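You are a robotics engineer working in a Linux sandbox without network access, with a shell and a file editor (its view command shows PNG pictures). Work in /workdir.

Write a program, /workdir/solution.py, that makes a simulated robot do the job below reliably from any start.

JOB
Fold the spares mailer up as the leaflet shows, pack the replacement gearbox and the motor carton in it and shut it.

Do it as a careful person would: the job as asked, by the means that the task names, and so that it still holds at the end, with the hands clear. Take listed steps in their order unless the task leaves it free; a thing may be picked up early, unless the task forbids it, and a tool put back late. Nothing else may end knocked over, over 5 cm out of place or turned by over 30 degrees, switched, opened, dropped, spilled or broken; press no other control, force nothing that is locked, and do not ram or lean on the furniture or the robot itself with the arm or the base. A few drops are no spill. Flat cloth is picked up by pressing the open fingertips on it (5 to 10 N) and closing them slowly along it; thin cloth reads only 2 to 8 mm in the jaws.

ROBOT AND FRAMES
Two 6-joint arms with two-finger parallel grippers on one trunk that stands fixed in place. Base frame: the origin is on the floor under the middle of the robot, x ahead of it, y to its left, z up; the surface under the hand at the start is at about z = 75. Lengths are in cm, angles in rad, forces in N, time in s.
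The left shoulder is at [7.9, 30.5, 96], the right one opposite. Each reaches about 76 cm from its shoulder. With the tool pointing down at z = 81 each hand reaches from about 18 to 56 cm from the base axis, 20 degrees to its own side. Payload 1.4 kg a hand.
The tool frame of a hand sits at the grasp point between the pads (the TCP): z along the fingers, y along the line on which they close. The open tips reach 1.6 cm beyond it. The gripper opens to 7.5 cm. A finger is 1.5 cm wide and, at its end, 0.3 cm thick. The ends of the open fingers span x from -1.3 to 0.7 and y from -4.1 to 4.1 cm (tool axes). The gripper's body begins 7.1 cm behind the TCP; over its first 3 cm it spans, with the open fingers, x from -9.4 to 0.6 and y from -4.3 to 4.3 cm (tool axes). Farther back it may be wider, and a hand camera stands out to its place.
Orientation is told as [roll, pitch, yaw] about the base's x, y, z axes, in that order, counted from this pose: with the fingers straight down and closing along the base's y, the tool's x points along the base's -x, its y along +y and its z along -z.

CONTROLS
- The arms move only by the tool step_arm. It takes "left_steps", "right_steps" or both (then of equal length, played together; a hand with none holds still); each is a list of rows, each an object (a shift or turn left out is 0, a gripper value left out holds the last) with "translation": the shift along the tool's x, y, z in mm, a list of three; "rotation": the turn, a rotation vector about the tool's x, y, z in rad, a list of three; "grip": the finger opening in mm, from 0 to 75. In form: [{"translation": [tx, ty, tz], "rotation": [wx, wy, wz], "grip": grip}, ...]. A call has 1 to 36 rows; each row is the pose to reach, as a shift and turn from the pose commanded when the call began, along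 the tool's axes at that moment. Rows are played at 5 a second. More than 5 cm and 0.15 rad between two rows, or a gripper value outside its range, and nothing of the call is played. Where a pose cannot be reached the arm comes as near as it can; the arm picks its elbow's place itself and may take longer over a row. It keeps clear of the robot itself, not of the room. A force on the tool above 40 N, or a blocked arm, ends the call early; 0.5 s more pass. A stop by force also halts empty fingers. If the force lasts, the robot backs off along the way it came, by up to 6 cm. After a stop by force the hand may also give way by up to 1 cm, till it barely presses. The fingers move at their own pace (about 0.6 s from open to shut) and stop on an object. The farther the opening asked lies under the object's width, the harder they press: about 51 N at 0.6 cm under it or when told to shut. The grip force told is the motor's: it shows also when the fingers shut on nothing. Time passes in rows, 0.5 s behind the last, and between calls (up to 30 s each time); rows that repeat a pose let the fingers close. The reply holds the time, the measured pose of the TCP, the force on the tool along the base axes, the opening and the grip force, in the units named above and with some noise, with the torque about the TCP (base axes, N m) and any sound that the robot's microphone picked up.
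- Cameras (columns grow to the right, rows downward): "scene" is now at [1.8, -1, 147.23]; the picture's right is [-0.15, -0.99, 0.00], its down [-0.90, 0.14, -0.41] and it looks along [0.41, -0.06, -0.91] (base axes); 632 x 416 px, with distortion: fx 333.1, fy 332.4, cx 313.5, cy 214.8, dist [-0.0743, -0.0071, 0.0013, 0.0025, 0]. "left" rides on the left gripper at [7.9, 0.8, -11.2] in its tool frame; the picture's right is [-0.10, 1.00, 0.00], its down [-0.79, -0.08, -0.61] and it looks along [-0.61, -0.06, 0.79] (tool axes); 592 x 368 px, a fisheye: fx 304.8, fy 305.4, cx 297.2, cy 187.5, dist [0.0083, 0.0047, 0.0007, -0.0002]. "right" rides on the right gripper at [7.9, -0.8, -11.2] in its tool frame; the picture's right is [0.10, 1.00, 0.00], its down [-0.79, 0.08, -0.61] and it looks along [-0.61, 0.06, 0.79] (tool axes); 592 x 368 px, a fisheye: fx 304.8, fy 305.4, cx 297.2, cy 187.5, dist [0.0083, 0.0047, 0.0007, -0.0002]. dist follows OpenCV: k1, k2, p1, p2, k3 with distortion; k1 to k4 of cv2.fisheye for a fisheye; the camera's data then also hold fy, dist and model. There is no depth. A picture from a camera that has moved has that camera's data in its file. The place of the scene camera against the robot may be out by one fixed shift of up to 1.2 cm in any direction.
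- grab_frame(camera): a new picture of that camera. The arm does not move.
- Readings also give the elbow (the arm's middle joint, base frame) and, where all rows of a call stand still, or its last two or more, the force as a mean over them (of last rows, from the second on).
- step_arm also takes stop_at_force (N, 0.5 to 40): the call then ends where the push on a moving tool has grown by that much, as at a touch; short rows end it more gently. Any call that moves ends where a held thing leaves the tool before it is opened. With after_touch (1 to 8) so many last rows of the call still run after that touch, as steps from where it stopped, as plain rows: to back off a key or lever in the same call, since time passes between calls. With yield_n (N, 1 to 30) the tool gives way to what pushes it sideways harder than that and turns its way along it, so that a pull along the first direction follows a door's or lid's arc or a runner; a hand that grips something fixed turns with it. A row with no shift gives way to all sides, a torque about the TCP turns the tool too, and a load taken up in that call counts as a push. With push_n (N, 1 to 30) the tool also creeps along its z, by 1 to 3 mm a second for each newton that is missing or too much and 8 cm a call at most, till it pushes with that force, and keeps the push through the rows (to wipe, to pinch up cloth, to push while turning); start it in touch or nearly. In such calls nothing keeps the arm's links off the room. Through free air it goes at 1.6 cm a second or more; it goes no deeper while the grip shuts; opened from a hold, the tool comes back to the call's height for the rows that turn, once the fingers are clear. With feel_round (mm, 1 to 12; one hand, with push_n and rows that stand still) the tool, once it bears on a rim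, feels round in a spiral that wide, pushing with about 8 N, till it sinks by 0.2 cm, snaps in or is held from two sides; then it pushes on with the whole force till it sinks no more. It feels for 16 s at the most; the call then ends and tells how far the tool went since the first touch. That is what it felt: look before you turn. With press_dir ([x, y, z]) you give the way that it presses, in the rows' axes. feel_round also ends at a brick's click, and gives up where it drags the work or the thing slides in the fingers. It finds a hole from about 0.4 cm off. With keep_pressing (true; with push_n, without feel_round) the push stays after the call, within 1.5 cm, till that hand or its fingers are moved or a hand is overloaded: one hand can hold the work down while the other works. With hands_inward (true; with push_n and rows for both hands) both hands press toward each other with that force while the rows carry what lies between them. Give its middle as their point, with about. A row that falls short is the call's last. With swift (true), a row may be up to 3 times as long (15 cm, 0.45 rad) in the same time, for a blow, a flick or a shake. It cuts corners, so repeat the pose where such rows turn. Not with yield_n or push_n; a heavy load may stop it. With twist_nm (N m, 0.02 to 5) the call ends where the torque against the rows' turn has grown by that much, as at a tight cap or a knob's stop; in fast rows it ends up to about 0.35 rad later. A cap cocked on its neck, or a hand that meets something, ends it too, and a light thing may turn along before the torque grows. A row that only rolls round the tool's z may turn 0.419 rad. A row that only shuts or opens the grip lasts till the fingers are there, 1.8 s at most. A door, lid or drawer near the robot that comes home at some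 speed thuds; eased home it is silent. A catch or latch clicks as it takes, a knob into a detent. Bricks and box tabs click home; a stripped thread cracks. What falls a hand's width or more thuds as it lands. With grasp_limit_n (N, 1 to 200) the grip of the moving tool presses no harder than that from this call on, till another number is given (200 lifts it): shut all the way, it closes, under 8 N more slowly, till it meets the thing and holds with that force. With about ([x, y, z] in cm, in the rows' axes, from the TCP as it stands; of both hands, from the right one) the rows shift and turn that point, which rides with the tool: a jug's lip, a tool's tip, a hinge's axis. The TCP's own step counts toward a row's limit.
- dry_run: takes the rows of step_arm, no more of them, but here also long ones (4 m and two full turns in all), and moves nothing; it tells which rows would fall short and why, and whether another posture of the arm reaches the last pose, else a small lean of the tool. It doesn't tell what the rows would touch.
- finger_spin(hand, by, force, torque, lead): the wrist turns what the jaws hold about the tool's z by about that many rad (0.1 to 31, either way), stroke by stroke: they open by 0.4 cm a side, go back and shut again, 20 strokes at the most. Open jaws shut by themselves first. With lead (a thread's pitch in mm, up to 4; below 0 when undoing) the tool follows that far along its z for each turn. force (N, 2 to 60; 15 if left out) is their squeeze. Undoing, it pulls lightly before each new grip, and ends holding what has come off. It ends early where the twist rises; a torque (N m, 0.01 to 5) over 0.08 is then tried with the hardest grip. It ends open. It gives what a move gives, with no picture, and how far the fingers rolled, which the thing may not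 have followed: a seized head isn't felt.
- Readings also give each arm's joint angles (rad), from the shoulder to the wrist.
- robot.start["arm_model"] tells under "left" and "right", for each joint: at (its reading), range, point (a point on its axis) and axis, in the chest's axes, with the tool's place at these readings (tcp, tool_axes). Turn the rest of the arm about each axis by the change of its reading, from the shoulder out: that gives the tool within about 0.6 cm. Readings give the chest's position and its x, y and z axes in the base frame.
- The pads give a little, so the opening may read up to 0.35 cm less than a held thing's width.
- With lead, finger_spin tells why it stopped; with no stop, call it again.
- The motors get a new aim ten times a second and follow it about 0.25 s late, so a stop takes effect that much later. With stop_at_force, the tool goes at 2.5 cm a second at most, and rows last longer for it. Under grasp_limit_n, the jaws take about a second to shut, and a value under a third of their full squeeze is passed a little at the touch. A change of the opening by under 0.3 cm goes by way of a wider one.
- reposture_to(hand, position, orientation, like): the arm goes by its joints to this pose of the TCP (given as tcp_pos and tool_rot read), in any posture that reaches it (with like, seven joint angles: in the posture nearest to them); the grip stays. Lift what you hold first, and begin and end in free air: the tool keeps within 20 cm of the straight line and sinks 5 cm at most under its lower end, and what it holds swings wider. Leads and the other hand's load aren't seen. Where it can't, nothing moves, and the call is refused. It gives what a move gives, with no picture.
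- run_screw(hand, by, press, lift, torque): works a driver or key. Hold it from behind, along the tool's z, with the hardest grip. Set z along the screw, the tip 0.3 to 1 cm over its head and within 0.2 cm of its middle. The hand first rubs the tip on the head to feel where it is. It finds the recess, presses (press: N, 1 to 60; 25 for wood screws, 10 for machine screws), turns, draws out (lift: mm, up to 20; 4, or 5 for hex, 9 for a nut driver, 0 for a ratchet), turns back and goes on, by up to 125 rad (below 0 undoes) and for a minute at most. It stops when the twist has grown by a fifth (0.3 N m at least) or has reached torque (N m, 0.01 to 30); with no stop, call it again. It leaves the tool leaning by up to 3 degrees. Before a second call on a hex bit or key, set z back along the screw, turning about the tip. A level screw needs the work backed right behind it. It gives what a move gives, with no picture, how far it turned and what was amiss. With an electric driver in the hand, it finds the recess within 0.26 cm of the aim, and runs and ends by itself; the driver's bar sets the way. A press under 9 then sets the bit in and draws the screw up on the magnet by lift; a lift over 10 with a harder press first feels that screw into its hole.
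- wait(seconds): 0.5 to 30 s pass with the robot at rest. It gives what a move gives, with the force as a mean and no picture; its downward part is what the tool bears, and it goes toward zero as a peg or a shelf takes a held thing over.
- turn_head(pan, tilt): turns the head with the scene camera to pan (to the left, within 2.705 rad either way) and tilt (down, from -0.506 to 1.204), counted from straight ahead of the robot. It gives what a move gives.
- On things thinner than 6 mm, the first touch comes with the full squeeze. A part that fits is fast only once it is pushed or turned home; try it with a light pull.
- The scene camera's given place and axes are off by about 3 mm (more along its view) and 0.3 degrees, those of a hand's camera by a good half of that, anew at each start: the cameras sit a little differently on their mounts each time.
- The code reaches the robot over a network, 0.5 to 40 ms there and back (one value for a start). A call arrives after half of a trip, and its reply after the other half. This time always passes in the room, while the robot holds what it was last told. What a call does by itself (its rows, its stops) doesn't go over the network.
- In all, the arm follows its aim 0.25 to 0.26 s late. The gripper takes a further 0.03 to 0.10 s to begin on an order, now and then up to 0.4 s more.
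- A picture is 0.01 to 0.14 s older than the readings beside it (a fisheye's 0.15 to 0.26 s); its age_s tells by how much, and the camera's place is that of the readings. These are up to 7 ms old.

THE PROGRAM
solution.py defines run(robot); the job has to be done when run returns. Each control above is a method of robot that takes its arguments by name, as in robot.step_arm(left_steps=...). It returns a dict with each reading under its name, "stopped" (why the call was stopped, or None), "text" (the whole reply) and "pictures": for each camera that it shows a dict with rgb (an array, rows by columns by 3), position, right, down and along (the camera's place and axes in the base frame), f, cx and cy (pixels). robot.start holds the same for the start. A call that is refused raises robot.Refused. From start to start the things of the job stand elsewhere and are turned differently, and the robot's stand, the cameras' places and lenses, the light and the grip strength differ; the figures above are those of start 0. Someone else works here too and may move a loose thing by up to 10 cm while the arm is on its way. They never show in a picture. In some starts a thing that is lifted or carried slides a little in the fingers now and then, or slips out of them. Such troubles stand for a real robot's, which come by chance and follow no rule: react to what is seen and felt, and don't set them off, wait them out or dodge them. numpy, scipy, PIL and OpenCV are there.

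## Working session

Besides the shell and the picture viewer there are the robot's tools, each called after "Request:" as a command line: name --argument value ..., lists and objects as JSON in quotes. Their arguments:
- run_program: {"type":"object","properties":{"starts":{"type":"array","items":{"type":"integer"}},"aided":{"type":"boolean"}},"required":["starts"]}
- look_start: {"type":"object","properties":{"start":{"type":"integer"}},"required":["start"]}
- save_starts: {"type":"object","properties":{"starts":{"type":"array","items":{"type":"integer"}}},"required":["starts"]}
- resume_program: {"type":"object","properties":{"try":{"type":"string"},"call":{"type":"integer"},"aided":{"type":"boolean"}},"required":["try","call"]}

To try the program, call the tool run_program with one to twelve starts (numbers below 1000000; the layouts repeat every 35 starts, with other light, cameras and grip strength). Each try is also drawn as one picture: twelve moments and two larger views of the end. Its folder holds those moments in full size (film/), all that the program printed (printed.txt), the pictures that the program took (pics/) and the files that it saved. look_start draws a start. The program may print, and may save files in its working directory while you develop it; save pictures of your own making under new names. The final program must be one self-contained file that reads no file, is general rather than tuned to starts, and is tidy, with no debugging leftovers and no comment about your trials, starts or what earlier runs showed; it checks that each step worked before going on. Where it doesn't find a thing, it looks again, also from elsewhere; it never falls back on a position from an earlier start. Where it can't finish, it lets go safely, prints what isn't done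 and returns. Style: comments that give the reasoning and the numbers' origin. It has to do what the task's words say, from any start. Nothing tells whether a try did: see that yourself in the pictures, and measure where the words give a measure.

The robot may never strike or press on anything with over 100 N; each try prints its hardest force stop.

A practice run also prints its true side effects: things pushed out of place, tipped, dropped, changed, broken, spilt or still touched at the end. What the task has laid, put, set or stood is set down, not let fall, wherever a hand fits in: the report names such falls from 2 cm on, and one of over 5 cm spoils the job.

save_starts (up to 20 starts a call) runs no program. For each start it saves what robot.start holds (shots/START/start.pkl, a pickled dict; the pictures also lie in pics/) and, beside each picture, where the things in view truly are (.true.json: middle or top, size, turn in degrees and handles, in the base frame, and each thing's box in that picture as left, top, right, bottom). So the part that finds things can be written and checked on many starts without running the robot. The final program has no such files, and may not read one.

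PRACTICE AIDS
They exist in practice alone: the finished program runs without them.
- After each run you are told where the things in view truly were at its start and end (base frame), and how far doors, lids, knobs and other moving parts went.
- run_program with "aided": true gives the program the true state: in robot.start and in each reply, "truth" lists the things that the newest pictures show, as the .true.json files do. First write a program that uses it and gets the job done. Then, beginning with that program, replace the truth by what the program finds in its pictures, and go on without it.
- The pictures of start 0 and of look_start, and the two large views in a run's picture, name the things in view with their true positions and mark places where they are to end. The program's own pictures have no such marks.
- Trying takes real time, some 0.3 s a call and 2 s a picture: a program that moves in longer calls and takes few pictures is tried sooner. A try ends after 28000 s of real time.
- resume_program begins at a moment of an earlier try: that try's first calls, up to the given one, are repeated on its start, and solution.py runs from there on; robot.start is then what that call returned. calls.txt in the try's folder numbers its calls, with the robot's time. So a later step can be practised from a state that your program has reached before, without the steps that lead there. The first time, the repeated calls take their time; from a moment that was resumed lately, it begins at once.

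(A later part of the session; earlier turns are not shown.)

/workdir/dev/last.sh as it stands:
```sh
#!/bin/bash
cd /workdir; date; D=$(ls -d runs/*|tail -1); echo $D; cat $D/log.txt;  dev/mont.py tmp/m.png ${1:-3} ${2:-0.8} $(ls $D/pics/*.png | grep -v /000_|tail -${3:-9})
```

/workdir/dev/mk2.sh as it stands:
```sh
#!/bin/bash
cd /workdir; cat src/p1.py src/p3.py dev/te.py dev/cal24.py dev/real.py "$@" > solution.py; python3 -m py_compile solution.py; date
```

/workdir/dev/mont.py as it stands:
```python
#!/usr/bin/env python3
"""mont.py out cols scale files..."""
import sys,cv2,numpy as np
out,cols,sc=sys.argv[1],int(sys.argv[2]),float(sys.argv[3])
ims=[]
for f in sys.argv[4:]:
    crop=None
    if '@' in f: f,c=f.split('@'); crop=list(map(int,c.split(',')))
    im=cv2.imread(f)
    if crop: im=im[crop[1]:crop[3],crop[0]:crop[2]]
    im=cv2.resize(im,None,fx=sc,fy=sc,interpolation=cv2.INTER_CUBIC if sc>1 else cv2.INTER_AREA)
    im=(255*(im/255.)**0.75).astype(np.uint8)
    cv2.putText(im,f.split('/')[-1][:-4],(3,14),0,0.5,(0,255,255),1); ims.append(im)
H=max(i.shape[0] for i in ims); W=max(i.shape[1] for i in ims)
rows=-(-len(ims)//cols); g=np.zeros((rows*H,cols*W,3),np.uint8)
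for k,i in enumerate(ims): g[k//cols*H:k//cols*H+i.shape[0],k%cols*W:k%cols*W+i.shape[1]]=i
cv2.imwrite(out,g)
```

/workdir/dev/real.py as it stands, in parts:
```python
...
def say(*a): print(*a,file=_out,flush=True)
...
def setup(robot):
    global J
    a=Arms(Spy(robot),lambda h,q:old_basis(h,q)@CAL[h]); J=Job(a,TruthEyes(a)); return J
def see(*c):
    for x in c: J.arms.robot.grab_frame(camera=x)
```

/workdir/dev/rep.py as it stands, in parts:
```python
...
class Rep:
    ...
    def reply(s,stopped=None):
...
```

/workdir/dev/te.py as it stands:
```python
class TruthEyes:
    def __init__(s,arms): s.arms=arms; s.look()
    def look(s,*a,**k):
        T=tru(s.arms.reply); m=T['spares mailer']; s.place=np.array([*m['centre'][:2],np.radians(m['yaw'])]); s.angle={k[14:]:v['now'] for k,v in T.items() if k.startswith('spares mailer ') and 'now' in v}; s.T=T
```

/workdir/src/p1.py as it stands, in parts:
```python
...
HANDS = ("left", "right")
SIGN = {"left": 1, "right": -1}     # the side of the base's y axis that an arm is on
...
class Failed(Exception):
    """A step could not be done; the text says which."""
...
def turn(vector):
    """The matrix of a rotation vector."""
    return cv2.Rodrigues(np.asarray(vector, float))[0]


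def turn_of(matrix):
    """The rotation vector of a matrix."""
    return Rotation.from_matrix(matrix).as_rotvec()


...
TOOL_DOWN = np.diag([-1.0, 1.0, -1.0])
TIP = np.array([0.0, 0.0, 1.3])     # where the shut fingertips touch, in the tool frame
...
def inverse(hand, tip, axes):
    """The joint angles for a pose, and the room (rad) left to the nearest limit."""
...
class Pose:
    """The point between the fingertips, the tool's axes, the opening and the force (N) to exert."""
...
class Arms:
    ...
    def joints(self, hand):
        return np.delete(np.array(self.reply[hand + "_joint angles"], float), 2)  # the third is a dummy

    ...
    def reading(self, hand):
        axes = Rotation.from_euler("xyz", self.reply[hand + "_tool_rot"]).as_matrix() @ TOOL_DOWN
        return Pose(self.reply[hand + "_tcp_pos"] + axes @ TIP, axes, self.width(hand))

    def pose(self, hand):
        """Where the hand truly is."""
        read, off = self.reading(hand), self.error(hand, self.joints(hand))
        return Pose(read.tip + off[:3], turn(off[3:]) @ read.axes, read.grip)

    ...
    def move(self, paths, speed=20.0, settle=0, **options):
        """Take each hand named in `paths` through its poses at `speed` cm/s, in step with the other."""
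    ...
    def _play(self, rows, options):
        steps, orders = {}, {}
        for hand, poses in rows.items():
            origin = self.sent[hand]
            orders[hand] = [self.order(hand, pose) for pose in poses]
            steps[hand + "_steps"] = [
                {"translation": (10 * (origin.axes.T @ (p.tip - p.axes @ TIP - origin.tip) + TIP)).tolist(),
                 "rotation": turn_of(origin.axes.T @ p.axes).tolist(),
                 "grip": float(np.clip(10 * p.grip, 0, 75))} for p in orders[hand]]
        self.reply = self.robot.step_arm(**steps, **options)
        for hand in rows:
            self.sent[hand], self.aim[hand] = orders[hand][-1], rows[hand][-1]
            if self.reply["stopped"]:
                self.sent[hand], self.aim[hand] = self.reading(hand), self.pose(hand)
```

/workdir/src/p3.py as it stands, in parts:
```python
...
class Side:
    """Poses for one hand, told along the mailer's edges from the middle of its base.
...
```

View /workdir/tmp/m.png

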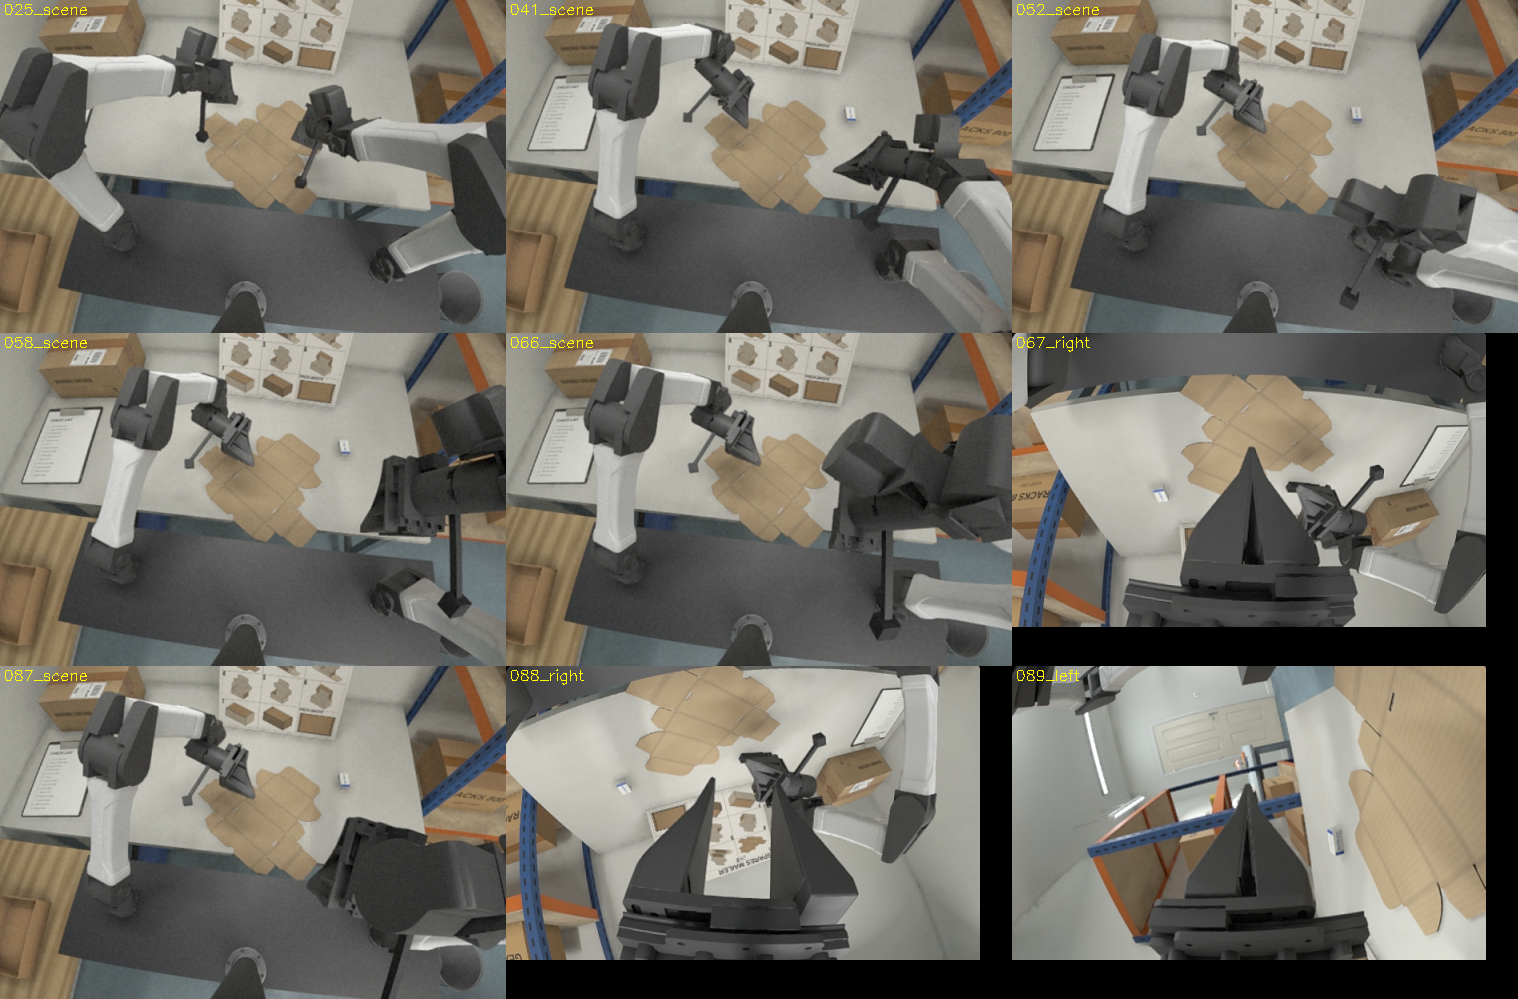

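```bash
cd /workdir && python3 - <<'E'
s=open('src/p1.py').read()
s=s.replace('''            if self.reply["stopped"]:
                self.sent[hand], self.aim[hand] = self.reading(hand), self.pose(hand)
''','''        if self.reply["stopped"] or "out of reach" in self.reply["text"]:
            for hand in rows:
                self.sent[hand], self.aim[hand] = self.reading(hand), self.pose(hand)
            raise Failed("a move was cut short")
''')
open('src/p1.py','w').write(s)
E
cat > dev/e11.py <<'E'
def run(robot):
    J=setup(robot); A=J.arms
    say({k:v for k,v in robot.start.items() if k not in ('pictures','truth','text','arm_model')}); say(robot.start['text'][:1500])
    for z in (60,66,72,76,80,84):
        A.move({'right':Pose([34,-8,80],TOOL_DOWN)}); o=A.sent['right']
        st=[dict(translation=(10*o.axes.T@(np.array([30-.5*k,-8,z])-o.tip)).tolist(),rotation=turn_of(o.axes.T@TOOL_DOWN).tolist()) for k in range(30)]
        say(z,robot.dry_run(right_steps=st)['text'][:130])
    r=robot.reposture_to(hand='right',position=[35,-25,90],orientation=[0,0,0]); say(r['text']); A.reply=r
    A.sent['right']=Pose(np.array([35,-25,90])+TOOL_DOWN@TIP,TOOL_DOWN); A.aim['right']=A.pose('right')
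    rng=np.random.default_rng(0); D={h:[] for h in HANDS}
    for k in range(24):
        A.move({h:Pose(np.array([35,SIGN[h]*22,86])+rng.normal(0,2.5,3),turn(rng.normal(0,.12,3))@TOOL_DOWN) for h in HANDS},settle=2)
        for h in HANDS: D[h].append(np.degrees(A.joints(h)-inverse(h,A.sent[h].tip,A.sent[h].axes)[0]))
    np.set_printoptions(precision=2)
    for h in HANDS: say(h,np.mean(D[h],0),np.std(D[h],0))
    A.move({'right':Side('right',[40,0,0])(15,0,8,0,-15)}); see('right')
E
dev/mk2.sh dev/e11.py
```

```text
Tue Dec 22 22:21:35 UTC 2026
```

Request:
run_program --starts '[23]' --aided true

```text
start 23: the program crashed; ended at 2 s after 1 calls; force stops 0; side effects: none; picture: runs/016_start23/film.png
truly, at the start (base frame, cm): spares mailer middle [25.4, -14.8, 75.1], turned -113.0 degrees; replacement gearbox middle [22.0, 15.8, 76.0], turned 65.0 degrees; spares mailer inside top [25.8, -15.0, 75.3], turned -113.0 degrees; motor carton middle [30.3, -37.8, 76.0], turned -33.0 degrees; spares mailer right back ear middle [28.1, -27.4, 75.1], turned to 0.0 degrees (shut 90.0, open 0.0); spares mailer left front ear middle [22.7, -2.2, 75.1], turned to -0.0 degrees (shut 90.0, open 0.0); spares mailer left outer wall middle [30.1, -4.0, 75.1], turned to -0.0 degrees (shut 90.0, open 0.0); spares mailer left wall top middle [31.4, -1.0, 75.1], turned to -0.0 degrees (shut 90.0, open 0.0); spares mailer right outer wall middle [20.8, -25.7, 75.1], turned to -0.0 degrees (shut 90.0, open 0.0); spares mailer right wall top middle [19.5, -28.7, 75.1], turned to -0.0 degrees (shut 90.0, open 0.0); spares mailer left inner wall middle [32.6, 2.0, 75.1], turned to -0.0 degrees (shut 90.0, open 0.0); spares mailer right inner wall middle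 [18.2, -31.6, 75.1], turned to -0.0 degrees (shut 90.0, open 0.0); spares mailer right lid wing middle [35.4, -29.8, 75.1], turned to 0.0 degrees (shut 90.0, open 0.0); spares mailer left back ear middle [36.4, -8.1, 75.1], turned to 0.0 degrees (shut 90.0, open 0.0); spares mailer front wall middle [18.5, -11.8, 75.1], turned to 0.0 degrees (shut 90.0, open 0.0); spares mailer back wall middle [32.4, -17.8, 75.1], turned to -0.0 degrees (shut 90.0, open 0.0)
truly, at the end (base frame, cm): spares mailer middle [25.4, -14.8, 75.1], turned -113.0 degrees; replacement gearbox middle [22.0, 15.8, 76.0], turned 65.0 degrees; spares mailer inside top [25.8, -15.0, 75.3], turned -113.0 degrees; motor carton middle [30.3, -37.8, 76.0], turned -33.0 degrees; spares mailer back wall middle [32.4, -17.8, 75.1], turned to -0.0 degrees (shut 90.0, open 0.0); spares mailer left back ear middle [36.4, -8.1, 75.1], turned to 0.0 degrees (shut 90.0, open 0.0); spares mailer lid middle [39.3, -20.7, 75.1], turned to -0.0 degrees (shut 90.0, open 0.0); spares mailer left outer wall middle [30.1, -4.0, 75.1], turned to -0.0 degrees (shut 90.0, open 0.0); spares mailer left lid wing middle [43.1, -11.7, 75.1], turned to 0.0 degrees (shut 90.0, open 0.0); spares mailer front wall middle [18.5, -11.8, 75.1], turned to 0.0 degrees (shut 90.0, open 0.0); spares mailer right back ear middle [28.1, -27.4, 75.1], turned to 0.0 degrees (shut 90.0, open 0.0); spares mailer left wall top middle [31.4, -1.0, 75.1], turned to -0.0 degrees (shut 90.0, open 0.0); spares mailer left front ear middle [22.7, -2.2, 75.1], turned to -0.0 degrees (shut 90.0, open 0.0); spares mailer right outer wall middle [20.8, -25.7, 75.1], turned to -0.0 degrees (shut 90.0, open 0.0); spares mailer right lid wing middle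 [35.4, -29.8, 75.1], turned to 0.0 degrees (shut 90.0, open 0.0); spares mailer left inner wall middle [32.6, 2.0, 75.1], turned to -0.0 degrees (shut 90.0, open 0.0)
truly, parts that move: spares mailer right back ear turns from 90 (shut) to 0 (open) degrees: 0 at the start, 0 to 0 on the way, 0 at the end; spares mailer left front ear turns from 90 (shut) to 0 (open) degrees: -0 at the start, -0 to -0 on the way, -0 at the end; spares mailer left outer wall turns from 90 (shut) to 0 (open) degrees: -0 at the start, -0 to -0 on the way, -0 at the end; spares mailer left wall top turns from 90 (shut) to 0 (open) degrees: -0 at the start, -0 to -0 on the way, -0 at the end; spares mailer right outer wall turns from 90 (shut) to 0 (open) degrees: -0 at the start, -0 to -0 on the way, -0 at the end; spares mailer right wall top turns from 90 (shut) to 0 (open) degrees: -0 at the start, -0 to -0 on the way, -0 at the end; spares mailer left inner wall turns from 90 (shut) to 0 (open) degrees: -0 at the start, -0 to -0 on the way, -0 at the end; spares mailer right inner wall turns from 90 (shut) to 0 (open) degrees: -0 at the start, -0 to -0 on the way, -0 at the end
Traceback (most recent call last):
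  File "solution.py", line 421, in run
    A.move({'right':Pose([34,-8,80],TOOL_DOWN)}); o=A.sent['right']
    ~~~~~~^^^^^^^^^^^^^^^^^^^^^^^^^^^^^^^^^^^^^^
  File "solution.py", line 185, in move
    self._play({hand: poses[first:first + 36] for hand, poses in rows.items()}, options)
    ~~~~~~~~~~^^^^^^^^^^^^^^^^^^^^^^^^^^^^^^^^^^^^^^^^^^^^^^^^^^^^^^^^^^^^^^^^^^^^^^^^^^
  File "solution.py", line 203, in _play
    raise Failed("a move was cut short")
<run_path>.Failed: a move was cut short
```

```bash
cd /workdir && dev/last.sh 2 1.3 1 | cut -c1-260 | grep -v '^left_\|^chest'; D=$(ls -d runs/*|tail -1); dev/mont.py tmp/m.png 2 1.2 $D/pics/000_scene.png $(ls $D/pics/*png|tail -1)
```

```text
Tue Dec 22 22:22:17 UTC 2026
runs/016_start23
{'stopped': None, 't': 0.0, 'left_tcp_pos': [26.85, -0.82, 96.44], 'left_tool_rot': [0.016, 0.014, -0.003], 'left_force': [-0.2, 0.6, 0.6], 'left_torque': [-0.01, 0.03, 0.02], 'left_width': 7.49, 'left_grip_force': 0.2, 'left_joint angles': [0.883, 0.524, 0.0,
t: 0.0
right_tcp_pos: [26.18, -29.55, 96.22]
right_tool_rot: [0.007, -0.005, 0.0]
right_force: [-0.1, 0.6, -0.3]
right_torque: [-0.01, -0.02, -0.04]
right_width: 7.49
right_grip_force: 0.2
right_joint angles: [0.014, -0.101, 0.0, 1.991, 1.246, 1.564, 0.014]
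right_elbow: [5.3, -29.99, 122.29]
head pan, tilt: [-0.051, 1.018]
   ! 1.6 ['right hand out of reach, approached as far as the arm can: row 5 (row 5: the arm would meet the other arm; short by 1.0 cm and 0.0 rad)']Traceback (most recent call last):
  File "/workdir/dev/mont.py", line 14, in <module>
    H=max(i.shape[0] for i in ims); W=max(i.shape[1] for i in ims)
ValueError: max() iterable argument is empty
```

View /workdir/tmp/m.png

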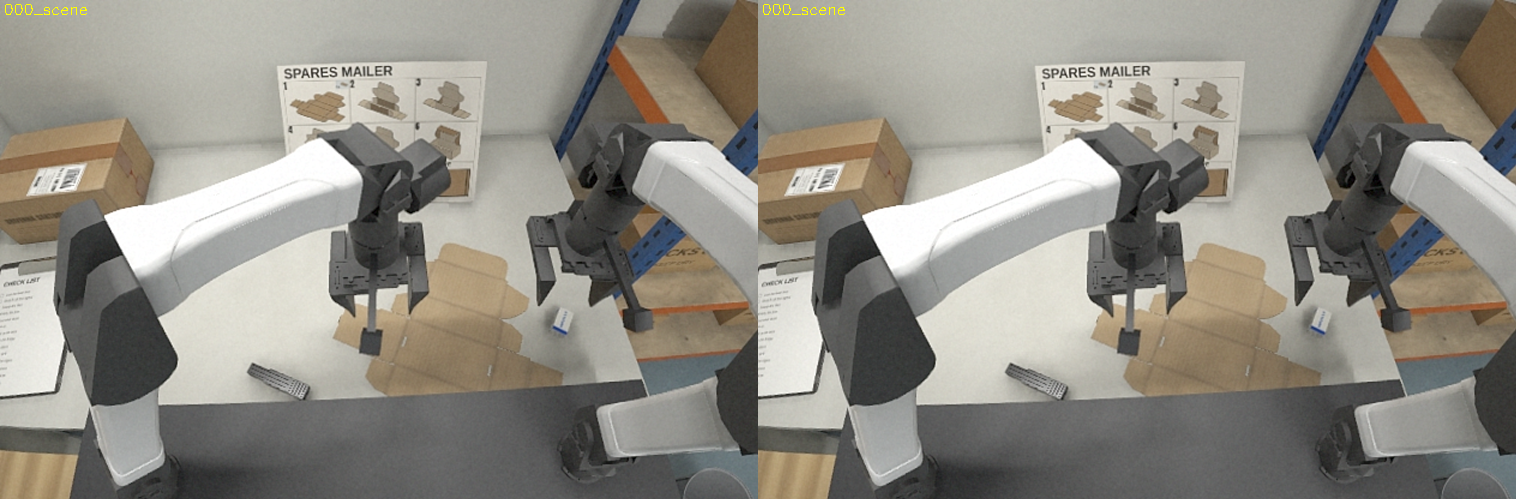

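```bash
cd /workdir && ls -la . src dev && cat src/p1.py
```

```text
.:
total 68
drwxr-xr-x 10 agent agent  4096 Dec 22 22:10 .
drwxr-xr-x 22 root  root   4096 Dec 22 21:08 ..
drwxr-xr-x  2 agent agent  4096 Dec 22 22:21 __pycache__
drwxr-xr-x  2 agent agent  4096 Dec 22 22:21 dev
drwxr-xr-x  2 agent agent  4096 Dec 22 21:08 pics
drwxr-xr-x 17 agent agent  4096 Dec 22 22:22 runs
drwxr-xr-x 37 agent agent  4096 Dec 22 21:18 shots
-rw-r--r--  1 agent agent 24113 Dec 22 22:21 solution.py
drwxr-xr-x  2 agent agent  4096 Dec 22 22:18 src
drwxr-xr-x  3 agent agent  4096 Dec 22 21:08 start0
drwxr-xr-x  2 agent agent  4096 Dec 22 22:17 tmp

dev:
total 120
drwxr-xr-x  2 agent agent  4096 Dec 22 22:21 .
drwxr-xr-x 10 agent agent  4096 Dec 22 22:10 ..
-rw-r--r--  1 agent agent   333 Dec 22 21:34 cal24.py
-rw-r--r--  1 agent agent  2748 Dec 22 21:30 cam0.py
-rw-r--r--  1 agent agent  1109 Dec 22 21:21 e1.py
-rw-r--r--  1 agent agent   360 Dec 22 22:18 e10.py
-rw-r--r--  1 agent agent  1193 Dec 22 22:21 e11.py
-rw-r--r--  1 agent agent  1475 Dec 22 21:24 e2.py
-rw-r--r--  1 agent agent  1890 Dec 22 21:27 e3.py
-rw-r--r--  1 agent agent  1117 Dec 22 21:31 e4.py
-rw-r--r--  1 agent agent   668 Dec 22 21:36 e5.py
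-rw-r--r--  1 agent agent  1077 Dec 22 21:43 e6.py
-rw-r--r--  1 agent agent   841 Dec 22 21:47 e7.py
-rw-r--r--  1 agent agent  1605 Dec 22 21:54 e8.py
-rw-r--r--  1 agent agent  1514 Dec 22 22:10 e9.py
-rw-r--r--  1 agent agent  5805 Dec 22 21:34 fit0.py
-rw-r--r--  1 agent agent   826 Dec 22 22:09 h.py
-rwxr-xr-x  1 agent agent   174 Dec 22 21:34 last.sh
-rw-r--r--  1 agent agent  4526 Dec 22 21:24 lib0.py
-rwxr-xr-x  1 agent agent   109 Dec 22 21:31 mk.sh
-rwxr-xr-x  1 agent agent   144 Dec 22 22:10 mk2.sh
-rwxr-xr-x  1 agent agent   799 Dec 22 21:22 mont.py
-rw-r--r--  1 agent agent  2406 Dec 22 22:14 real.py
-rw-r--r--  1 agent agent 13547 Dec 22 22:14 rep.py
-rw-r--r--  1 agent agent   302 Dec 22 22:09 te.py

src:
total 32
drwxr-xr-x  2 agent agent  4096 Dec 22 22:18 .
drwxr-xr-x 10 agent agent  4096 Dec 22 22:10 ..
-rw-r--r--  1 agent agent  8962 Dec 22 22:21 p1.py
-rw-r--r--  1 agent agent 10917 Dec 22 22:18 p3.py
"""Fold a roll-end mailer, pack the gearbox and the motor carton in it and shut it.

Lengths are in cm and in the base frame unless said otherwise.
"""
import cv2
import numpy as np
from scipy.spatial.transform import Rotation

TABLE = 75.0                        # height of the table top, from the task
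UP = np.array([0.0, 0.0, 1.0])
HANDS = ("left", "right")
SIGN = {"left": 1, "right": -1}     # the side of the base's y axis that an arm is on
OTHER = {"left": "right", "right": "left"}


class Failed(Exception):
    """A step could not be done; the text says which."""


def unit(v):
    v = np.asarray(v, float)
    return v / np.linalg.norm(v, axis=-1, keepdims=True)


def turn(vector):
    """The matrix of a rotation vector."""
    return cv2.Rodrigues(np.asarray(vector, float))[0]


def turn_of(matrix):
    """The rotation vector of a matrix."""
    return Rotation.from_matrix(matrix).as_rotvec()


def about_z(angle):
    return turn([0, 0, angle])


def wrap(angle, period=2 * np.pi):
    return (angle + period / 2) % period - period / 2


def cosd(degrees):
    return np.cos(np.radians(degrees))


def sind(degrees):
    return np.sin(np.radians(degrees))


# ------------------------------------------------------------------------------------ arms

# Link lengths and joint ranges are those of robot.start["arm_model"].
SHOULDER = np.array([6.0, 30.0, 96.0])
SHOULDER_OFFSET, UPPER_ARM, FOREARM, ELBOW_OFFSET, WRIST_LINK = 2.0, 26.4, 24.5, 6.0, 7.4
WRIST_IN_TOOL = np.array([-4.4, 0.0, -16.63])
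JOINT_LOW = np.array([-2.58, -1.536, 0.035, -1.536, 0.035, -2.059])
JOINT_HIGH = np.array([3.019, 2.059, 3.054, 1.536, 3.106, 2.059])
STIFFNESS = np.array([80, 80, 80, 10, 10, 10]) * 100.0   # N cm/rad: joint torque over joint lag
TOOL_DOWN = np.diag([-1.0, 1.0, -1.0])
TIP = np.array([0.0, 0.0, 1.3])     # where the shut fingertips touch, in the tool frame


def forward(hand, q):
    """The fingertips' place and the tool's axes, and each joint's place and axis."""
    s = SIGN[hand]
    shoulder = SHOULDER * [1, s, 1]
    plane = about_z(-s * q[0])
    pivot = shoulder + plane[:, 0] * SHOULDER_OFFSET
    elbow = pivot + plane @ turn([0, q[1], 0]) @ [0, 0, UPPER_ARM]
    fore = plane @ turn([0, q[1] + q[2] - np.pi / 2, 0])
    knuckle = elbow + fore @ [FOREARM, 0, ELBOW_OFFSET]
    link = fore @ turn([0, q[3] - np.pi / 2, 0])
    wrist = knuckle - link[:, 2] * WRIST_LINK
    flange = link @ turn([s * (q[4] - np.pi / 2), 0, 0])
    axes = flange @ about_z(s * q[5]) @ TOOL_DOWN
    places = np.array([shoulder, pivot, elbow, knuckle, wrist, wrist])
    spins = np.array([-s * UP, plane[:, 1], plane[:, 1], plane[:, 1], s * link[:, 0], s * flange[:, 2]])
    return wrist + axes @ (TIP - WRIST_IN_TOOL), axes, places, spins


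def inverse(hand, tip, axes):
    """The joint angles for a pose, and the room (rad) left to the nearest limit."""
    s = SIGN[hand]
    wrist = tip + axes @ (WRIST_IN_TOOL - TIP) - SHOULDER * [1, s, 1]
    bearing = np.arctan2(wrist[1], wrist[0])
    local = about_z(-bearing) @ axes @ TOOL_DOWN
    pitch = np.arctan2(local[0, 2], local[2, 2])
    roll = -np.arcsin(np.clip(local[1, 2], -1, 1))
    spin = np.arctan2(local[1, 0], local[1, 1])
    out = np.hypot(wrist[0], wrist[1]) - SHOULDER_OFFSET + WRIST_LINK * np.sin(pitch)
    up = wrist[2] + WRIST_LINK * np.cos(pitch)
    fore, span = np.hypot(FOREARM, ELBOW_OFFSET), np.hypot(out, up)
    bend = np.arccos(np.clip((span ** 2 - UPPER_ARM ** 2 - fore ** 2) / (2 * UPPER_ARM * fore), -1, 1))
    lift = np.arctan2(out, up) - np.arctan2(fore * np.sin(bend), UPPER_ARM + fore * np.cos(bend))
    elbow = bend + np.arctan2(ELBOW_OFFSET, FOREARM)
    q = np.array([-s * bearing, lift, elbow, pitch + np.pi - lift - elbow, np.pi / 2 + s * roll, s * spin])
    return q, min((q - JOINT_LOW).min(), (JOINT_HIGH - q).min(), (UPPER_ARM + fore - span) / 10)


class Pose:
    """The point between the fingertips, the tool's axes, the opening and the force (N) to exert."""

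    def __init__(self, tip, axes, grip=0.0, force=(0, 0, 0)):
        self.tip, self.axes, self.grip, self.force = np.asarray(tip, float), axes, grip, np.asarray(force, float)

    def shifted(self, by):
        return Pose(self.tip + by, self.axes, self.grip, self.force)

    def raised(self, by):
        return self.shifted(by * UP)

    def backed(self, by):
        """Drawn back along the fingers."""
        return self.shifted(-by * self.axes[:, 2])

    def gripping(self, grip):
        return Pose(self.tip, self.axes, grip, self.force)

    def pushing(self, force):
        return Pose(self.tip, self.axes, self.grip, force * np.ones(3))

    def toward(self, other, share):
        swing = turn(share * turn_of(other.axes @ self.axes.T))
        return Pose(self.tip + share * (other.tip - self.tip), swing @ self.axes, other.grip,
                    self.force + share * (other.force - self.force))


class Arms:
    """Moves the hands to true poses; `error(hand, q)` tells how the truth differs from the readings."""

    def __init__(self, robot, error):
        self.robot, self.error, self.reply = robot, error, robot.start
        self.sent = {hand: self.reading(hand) for hand in HANDS}
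        self.aim = {hand: self.pose(hand) for hand in HANDS}

    def joints(self, hand):
        return np.delete(np.array(self.reply[hand + "_joint angles"], float), 2)  # the third is a dummy

    def width(self, hand):
        return self.reply[hand + "_width"]

    def reading(self, hand):
        axes = Rotation.from_euler("xyz", self.reply[hand + "_tool_rot"]).as_matrix() @ TOOL_DOWN
        return Pose(self.reply[hand + "_tcp_pos"] + axes @ TIP, axes, self.width(hand))

    def pose(self, hand):
        """Where the hand truly is."""
        read, off = self.reading(hand), self.error(hand, self.joints(hand))
        return Pose(read.tip + off[:3], turn(off[3:]) @ read.axes, read.grip)

    def order(self, hand, pose):
        """The pose to command so that the hand truly comes to `pose`."""
        asked = pose
        for _ in range(2):
            off = self.error(hand, inverse(hand, asked.tip, asked.axes)[0])
            asked = Pose(pose.tip - off[:3], turn(-off[3:]) @ pose.axes, pose.grip)
        if pose.force.any():
            # The joints are springs: lead each by the torque that the force asks of it.
            q = inverse(hand, asked.tip, asked.axes)[0]
            tip, _, places, spins = forward(hand, q)
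            lead = np.cross(spins, tip - places) @ pose.force / STIFFNESS
            asked = Pose(*forward(hand, q + lead)[:2], pose.grip)
        return asked

    def room(self, hand, pose):
        asked = self.order(hand, pose)
        return inverse(hand, asked.tip, asked.axes)[1]

    def move(self, paths, speed=20.0, settle=0, **options):
        """Take each hand named in `paths` through its poses at `speed` cm/s, in step with the other."""
        paths = {hand: [path] if isinstance(path, Pose) else list(path) for hand, path in paths.items()}
        rows = {hand: [self.aim[hand]] for hand in paths}
        for leg in range(max(map(len, paths.values()))):
            ends = {hand: (rows[hand][-1], path[min(leg, len(path) - 1)]) for hand, path in paths.items()}
            # Five rows are played a second, and a row may turn by 0.15 rad at most.
            asked = [(self.order(hand, a), self.order(hand, b)) for hand, (a, b) in ends.items()]
            count = int(np.ceil(max(max(np.linalg.norm(b.tip - a.tip) / (speed / 5),
                                        np.linalg.norm(turn_of(b.axes @ a.axes.T)) / 0.13, 1)
                                    for a, b in asked)))
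            for hand, (a, b) in ends.items():
                rows[hand] += [a.toward(b, (k + 1) / count) for k in range(count)]
        rows = {hand: poses[1:] + poses[-1:] * settle for hand, poses in rows.items()}
        for first in range(0, len(next(iter(rows.values()))), 36):
            self._play({hand: poses[first:first + 36] for hand, poses in rows.items()}, options)
        return self.reply

    def _play(self, rows, options):
        steps, orders = {}, {}
        for hand, poses in rows.items():
            origin = self.sent[hand]
            orders[hand] = [self.order(hand, pose) for pose in poses]
            steps[hand + "_steps"] = [
                {"translation": (10 * (origin.axes.T @ (p.tip - p.axes @ TIP - origin.tip) + TIP)).tolist(),
                 "rotation": turn_of(origin.axes.T @ p.axes).tolist(),
                 "grip": float(np.clip(10 * p.grip, 0, 75))} for p in orders[hand]]
        self.reply = self.robot.step_arm(**steps, **options)
        for hand in rows:
            self.sent[hand], self.aim[hand] = orders[hand][-1], rows[hand][-1]
        if self.reply["stopped"] or "out of reach" in self.reply["text"]:
            for hand in rows:
                self.sent[hand], self.aim[hand] = self.reading(hand), self.pose(hand)
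            raise Failed("a move was cut short")
```

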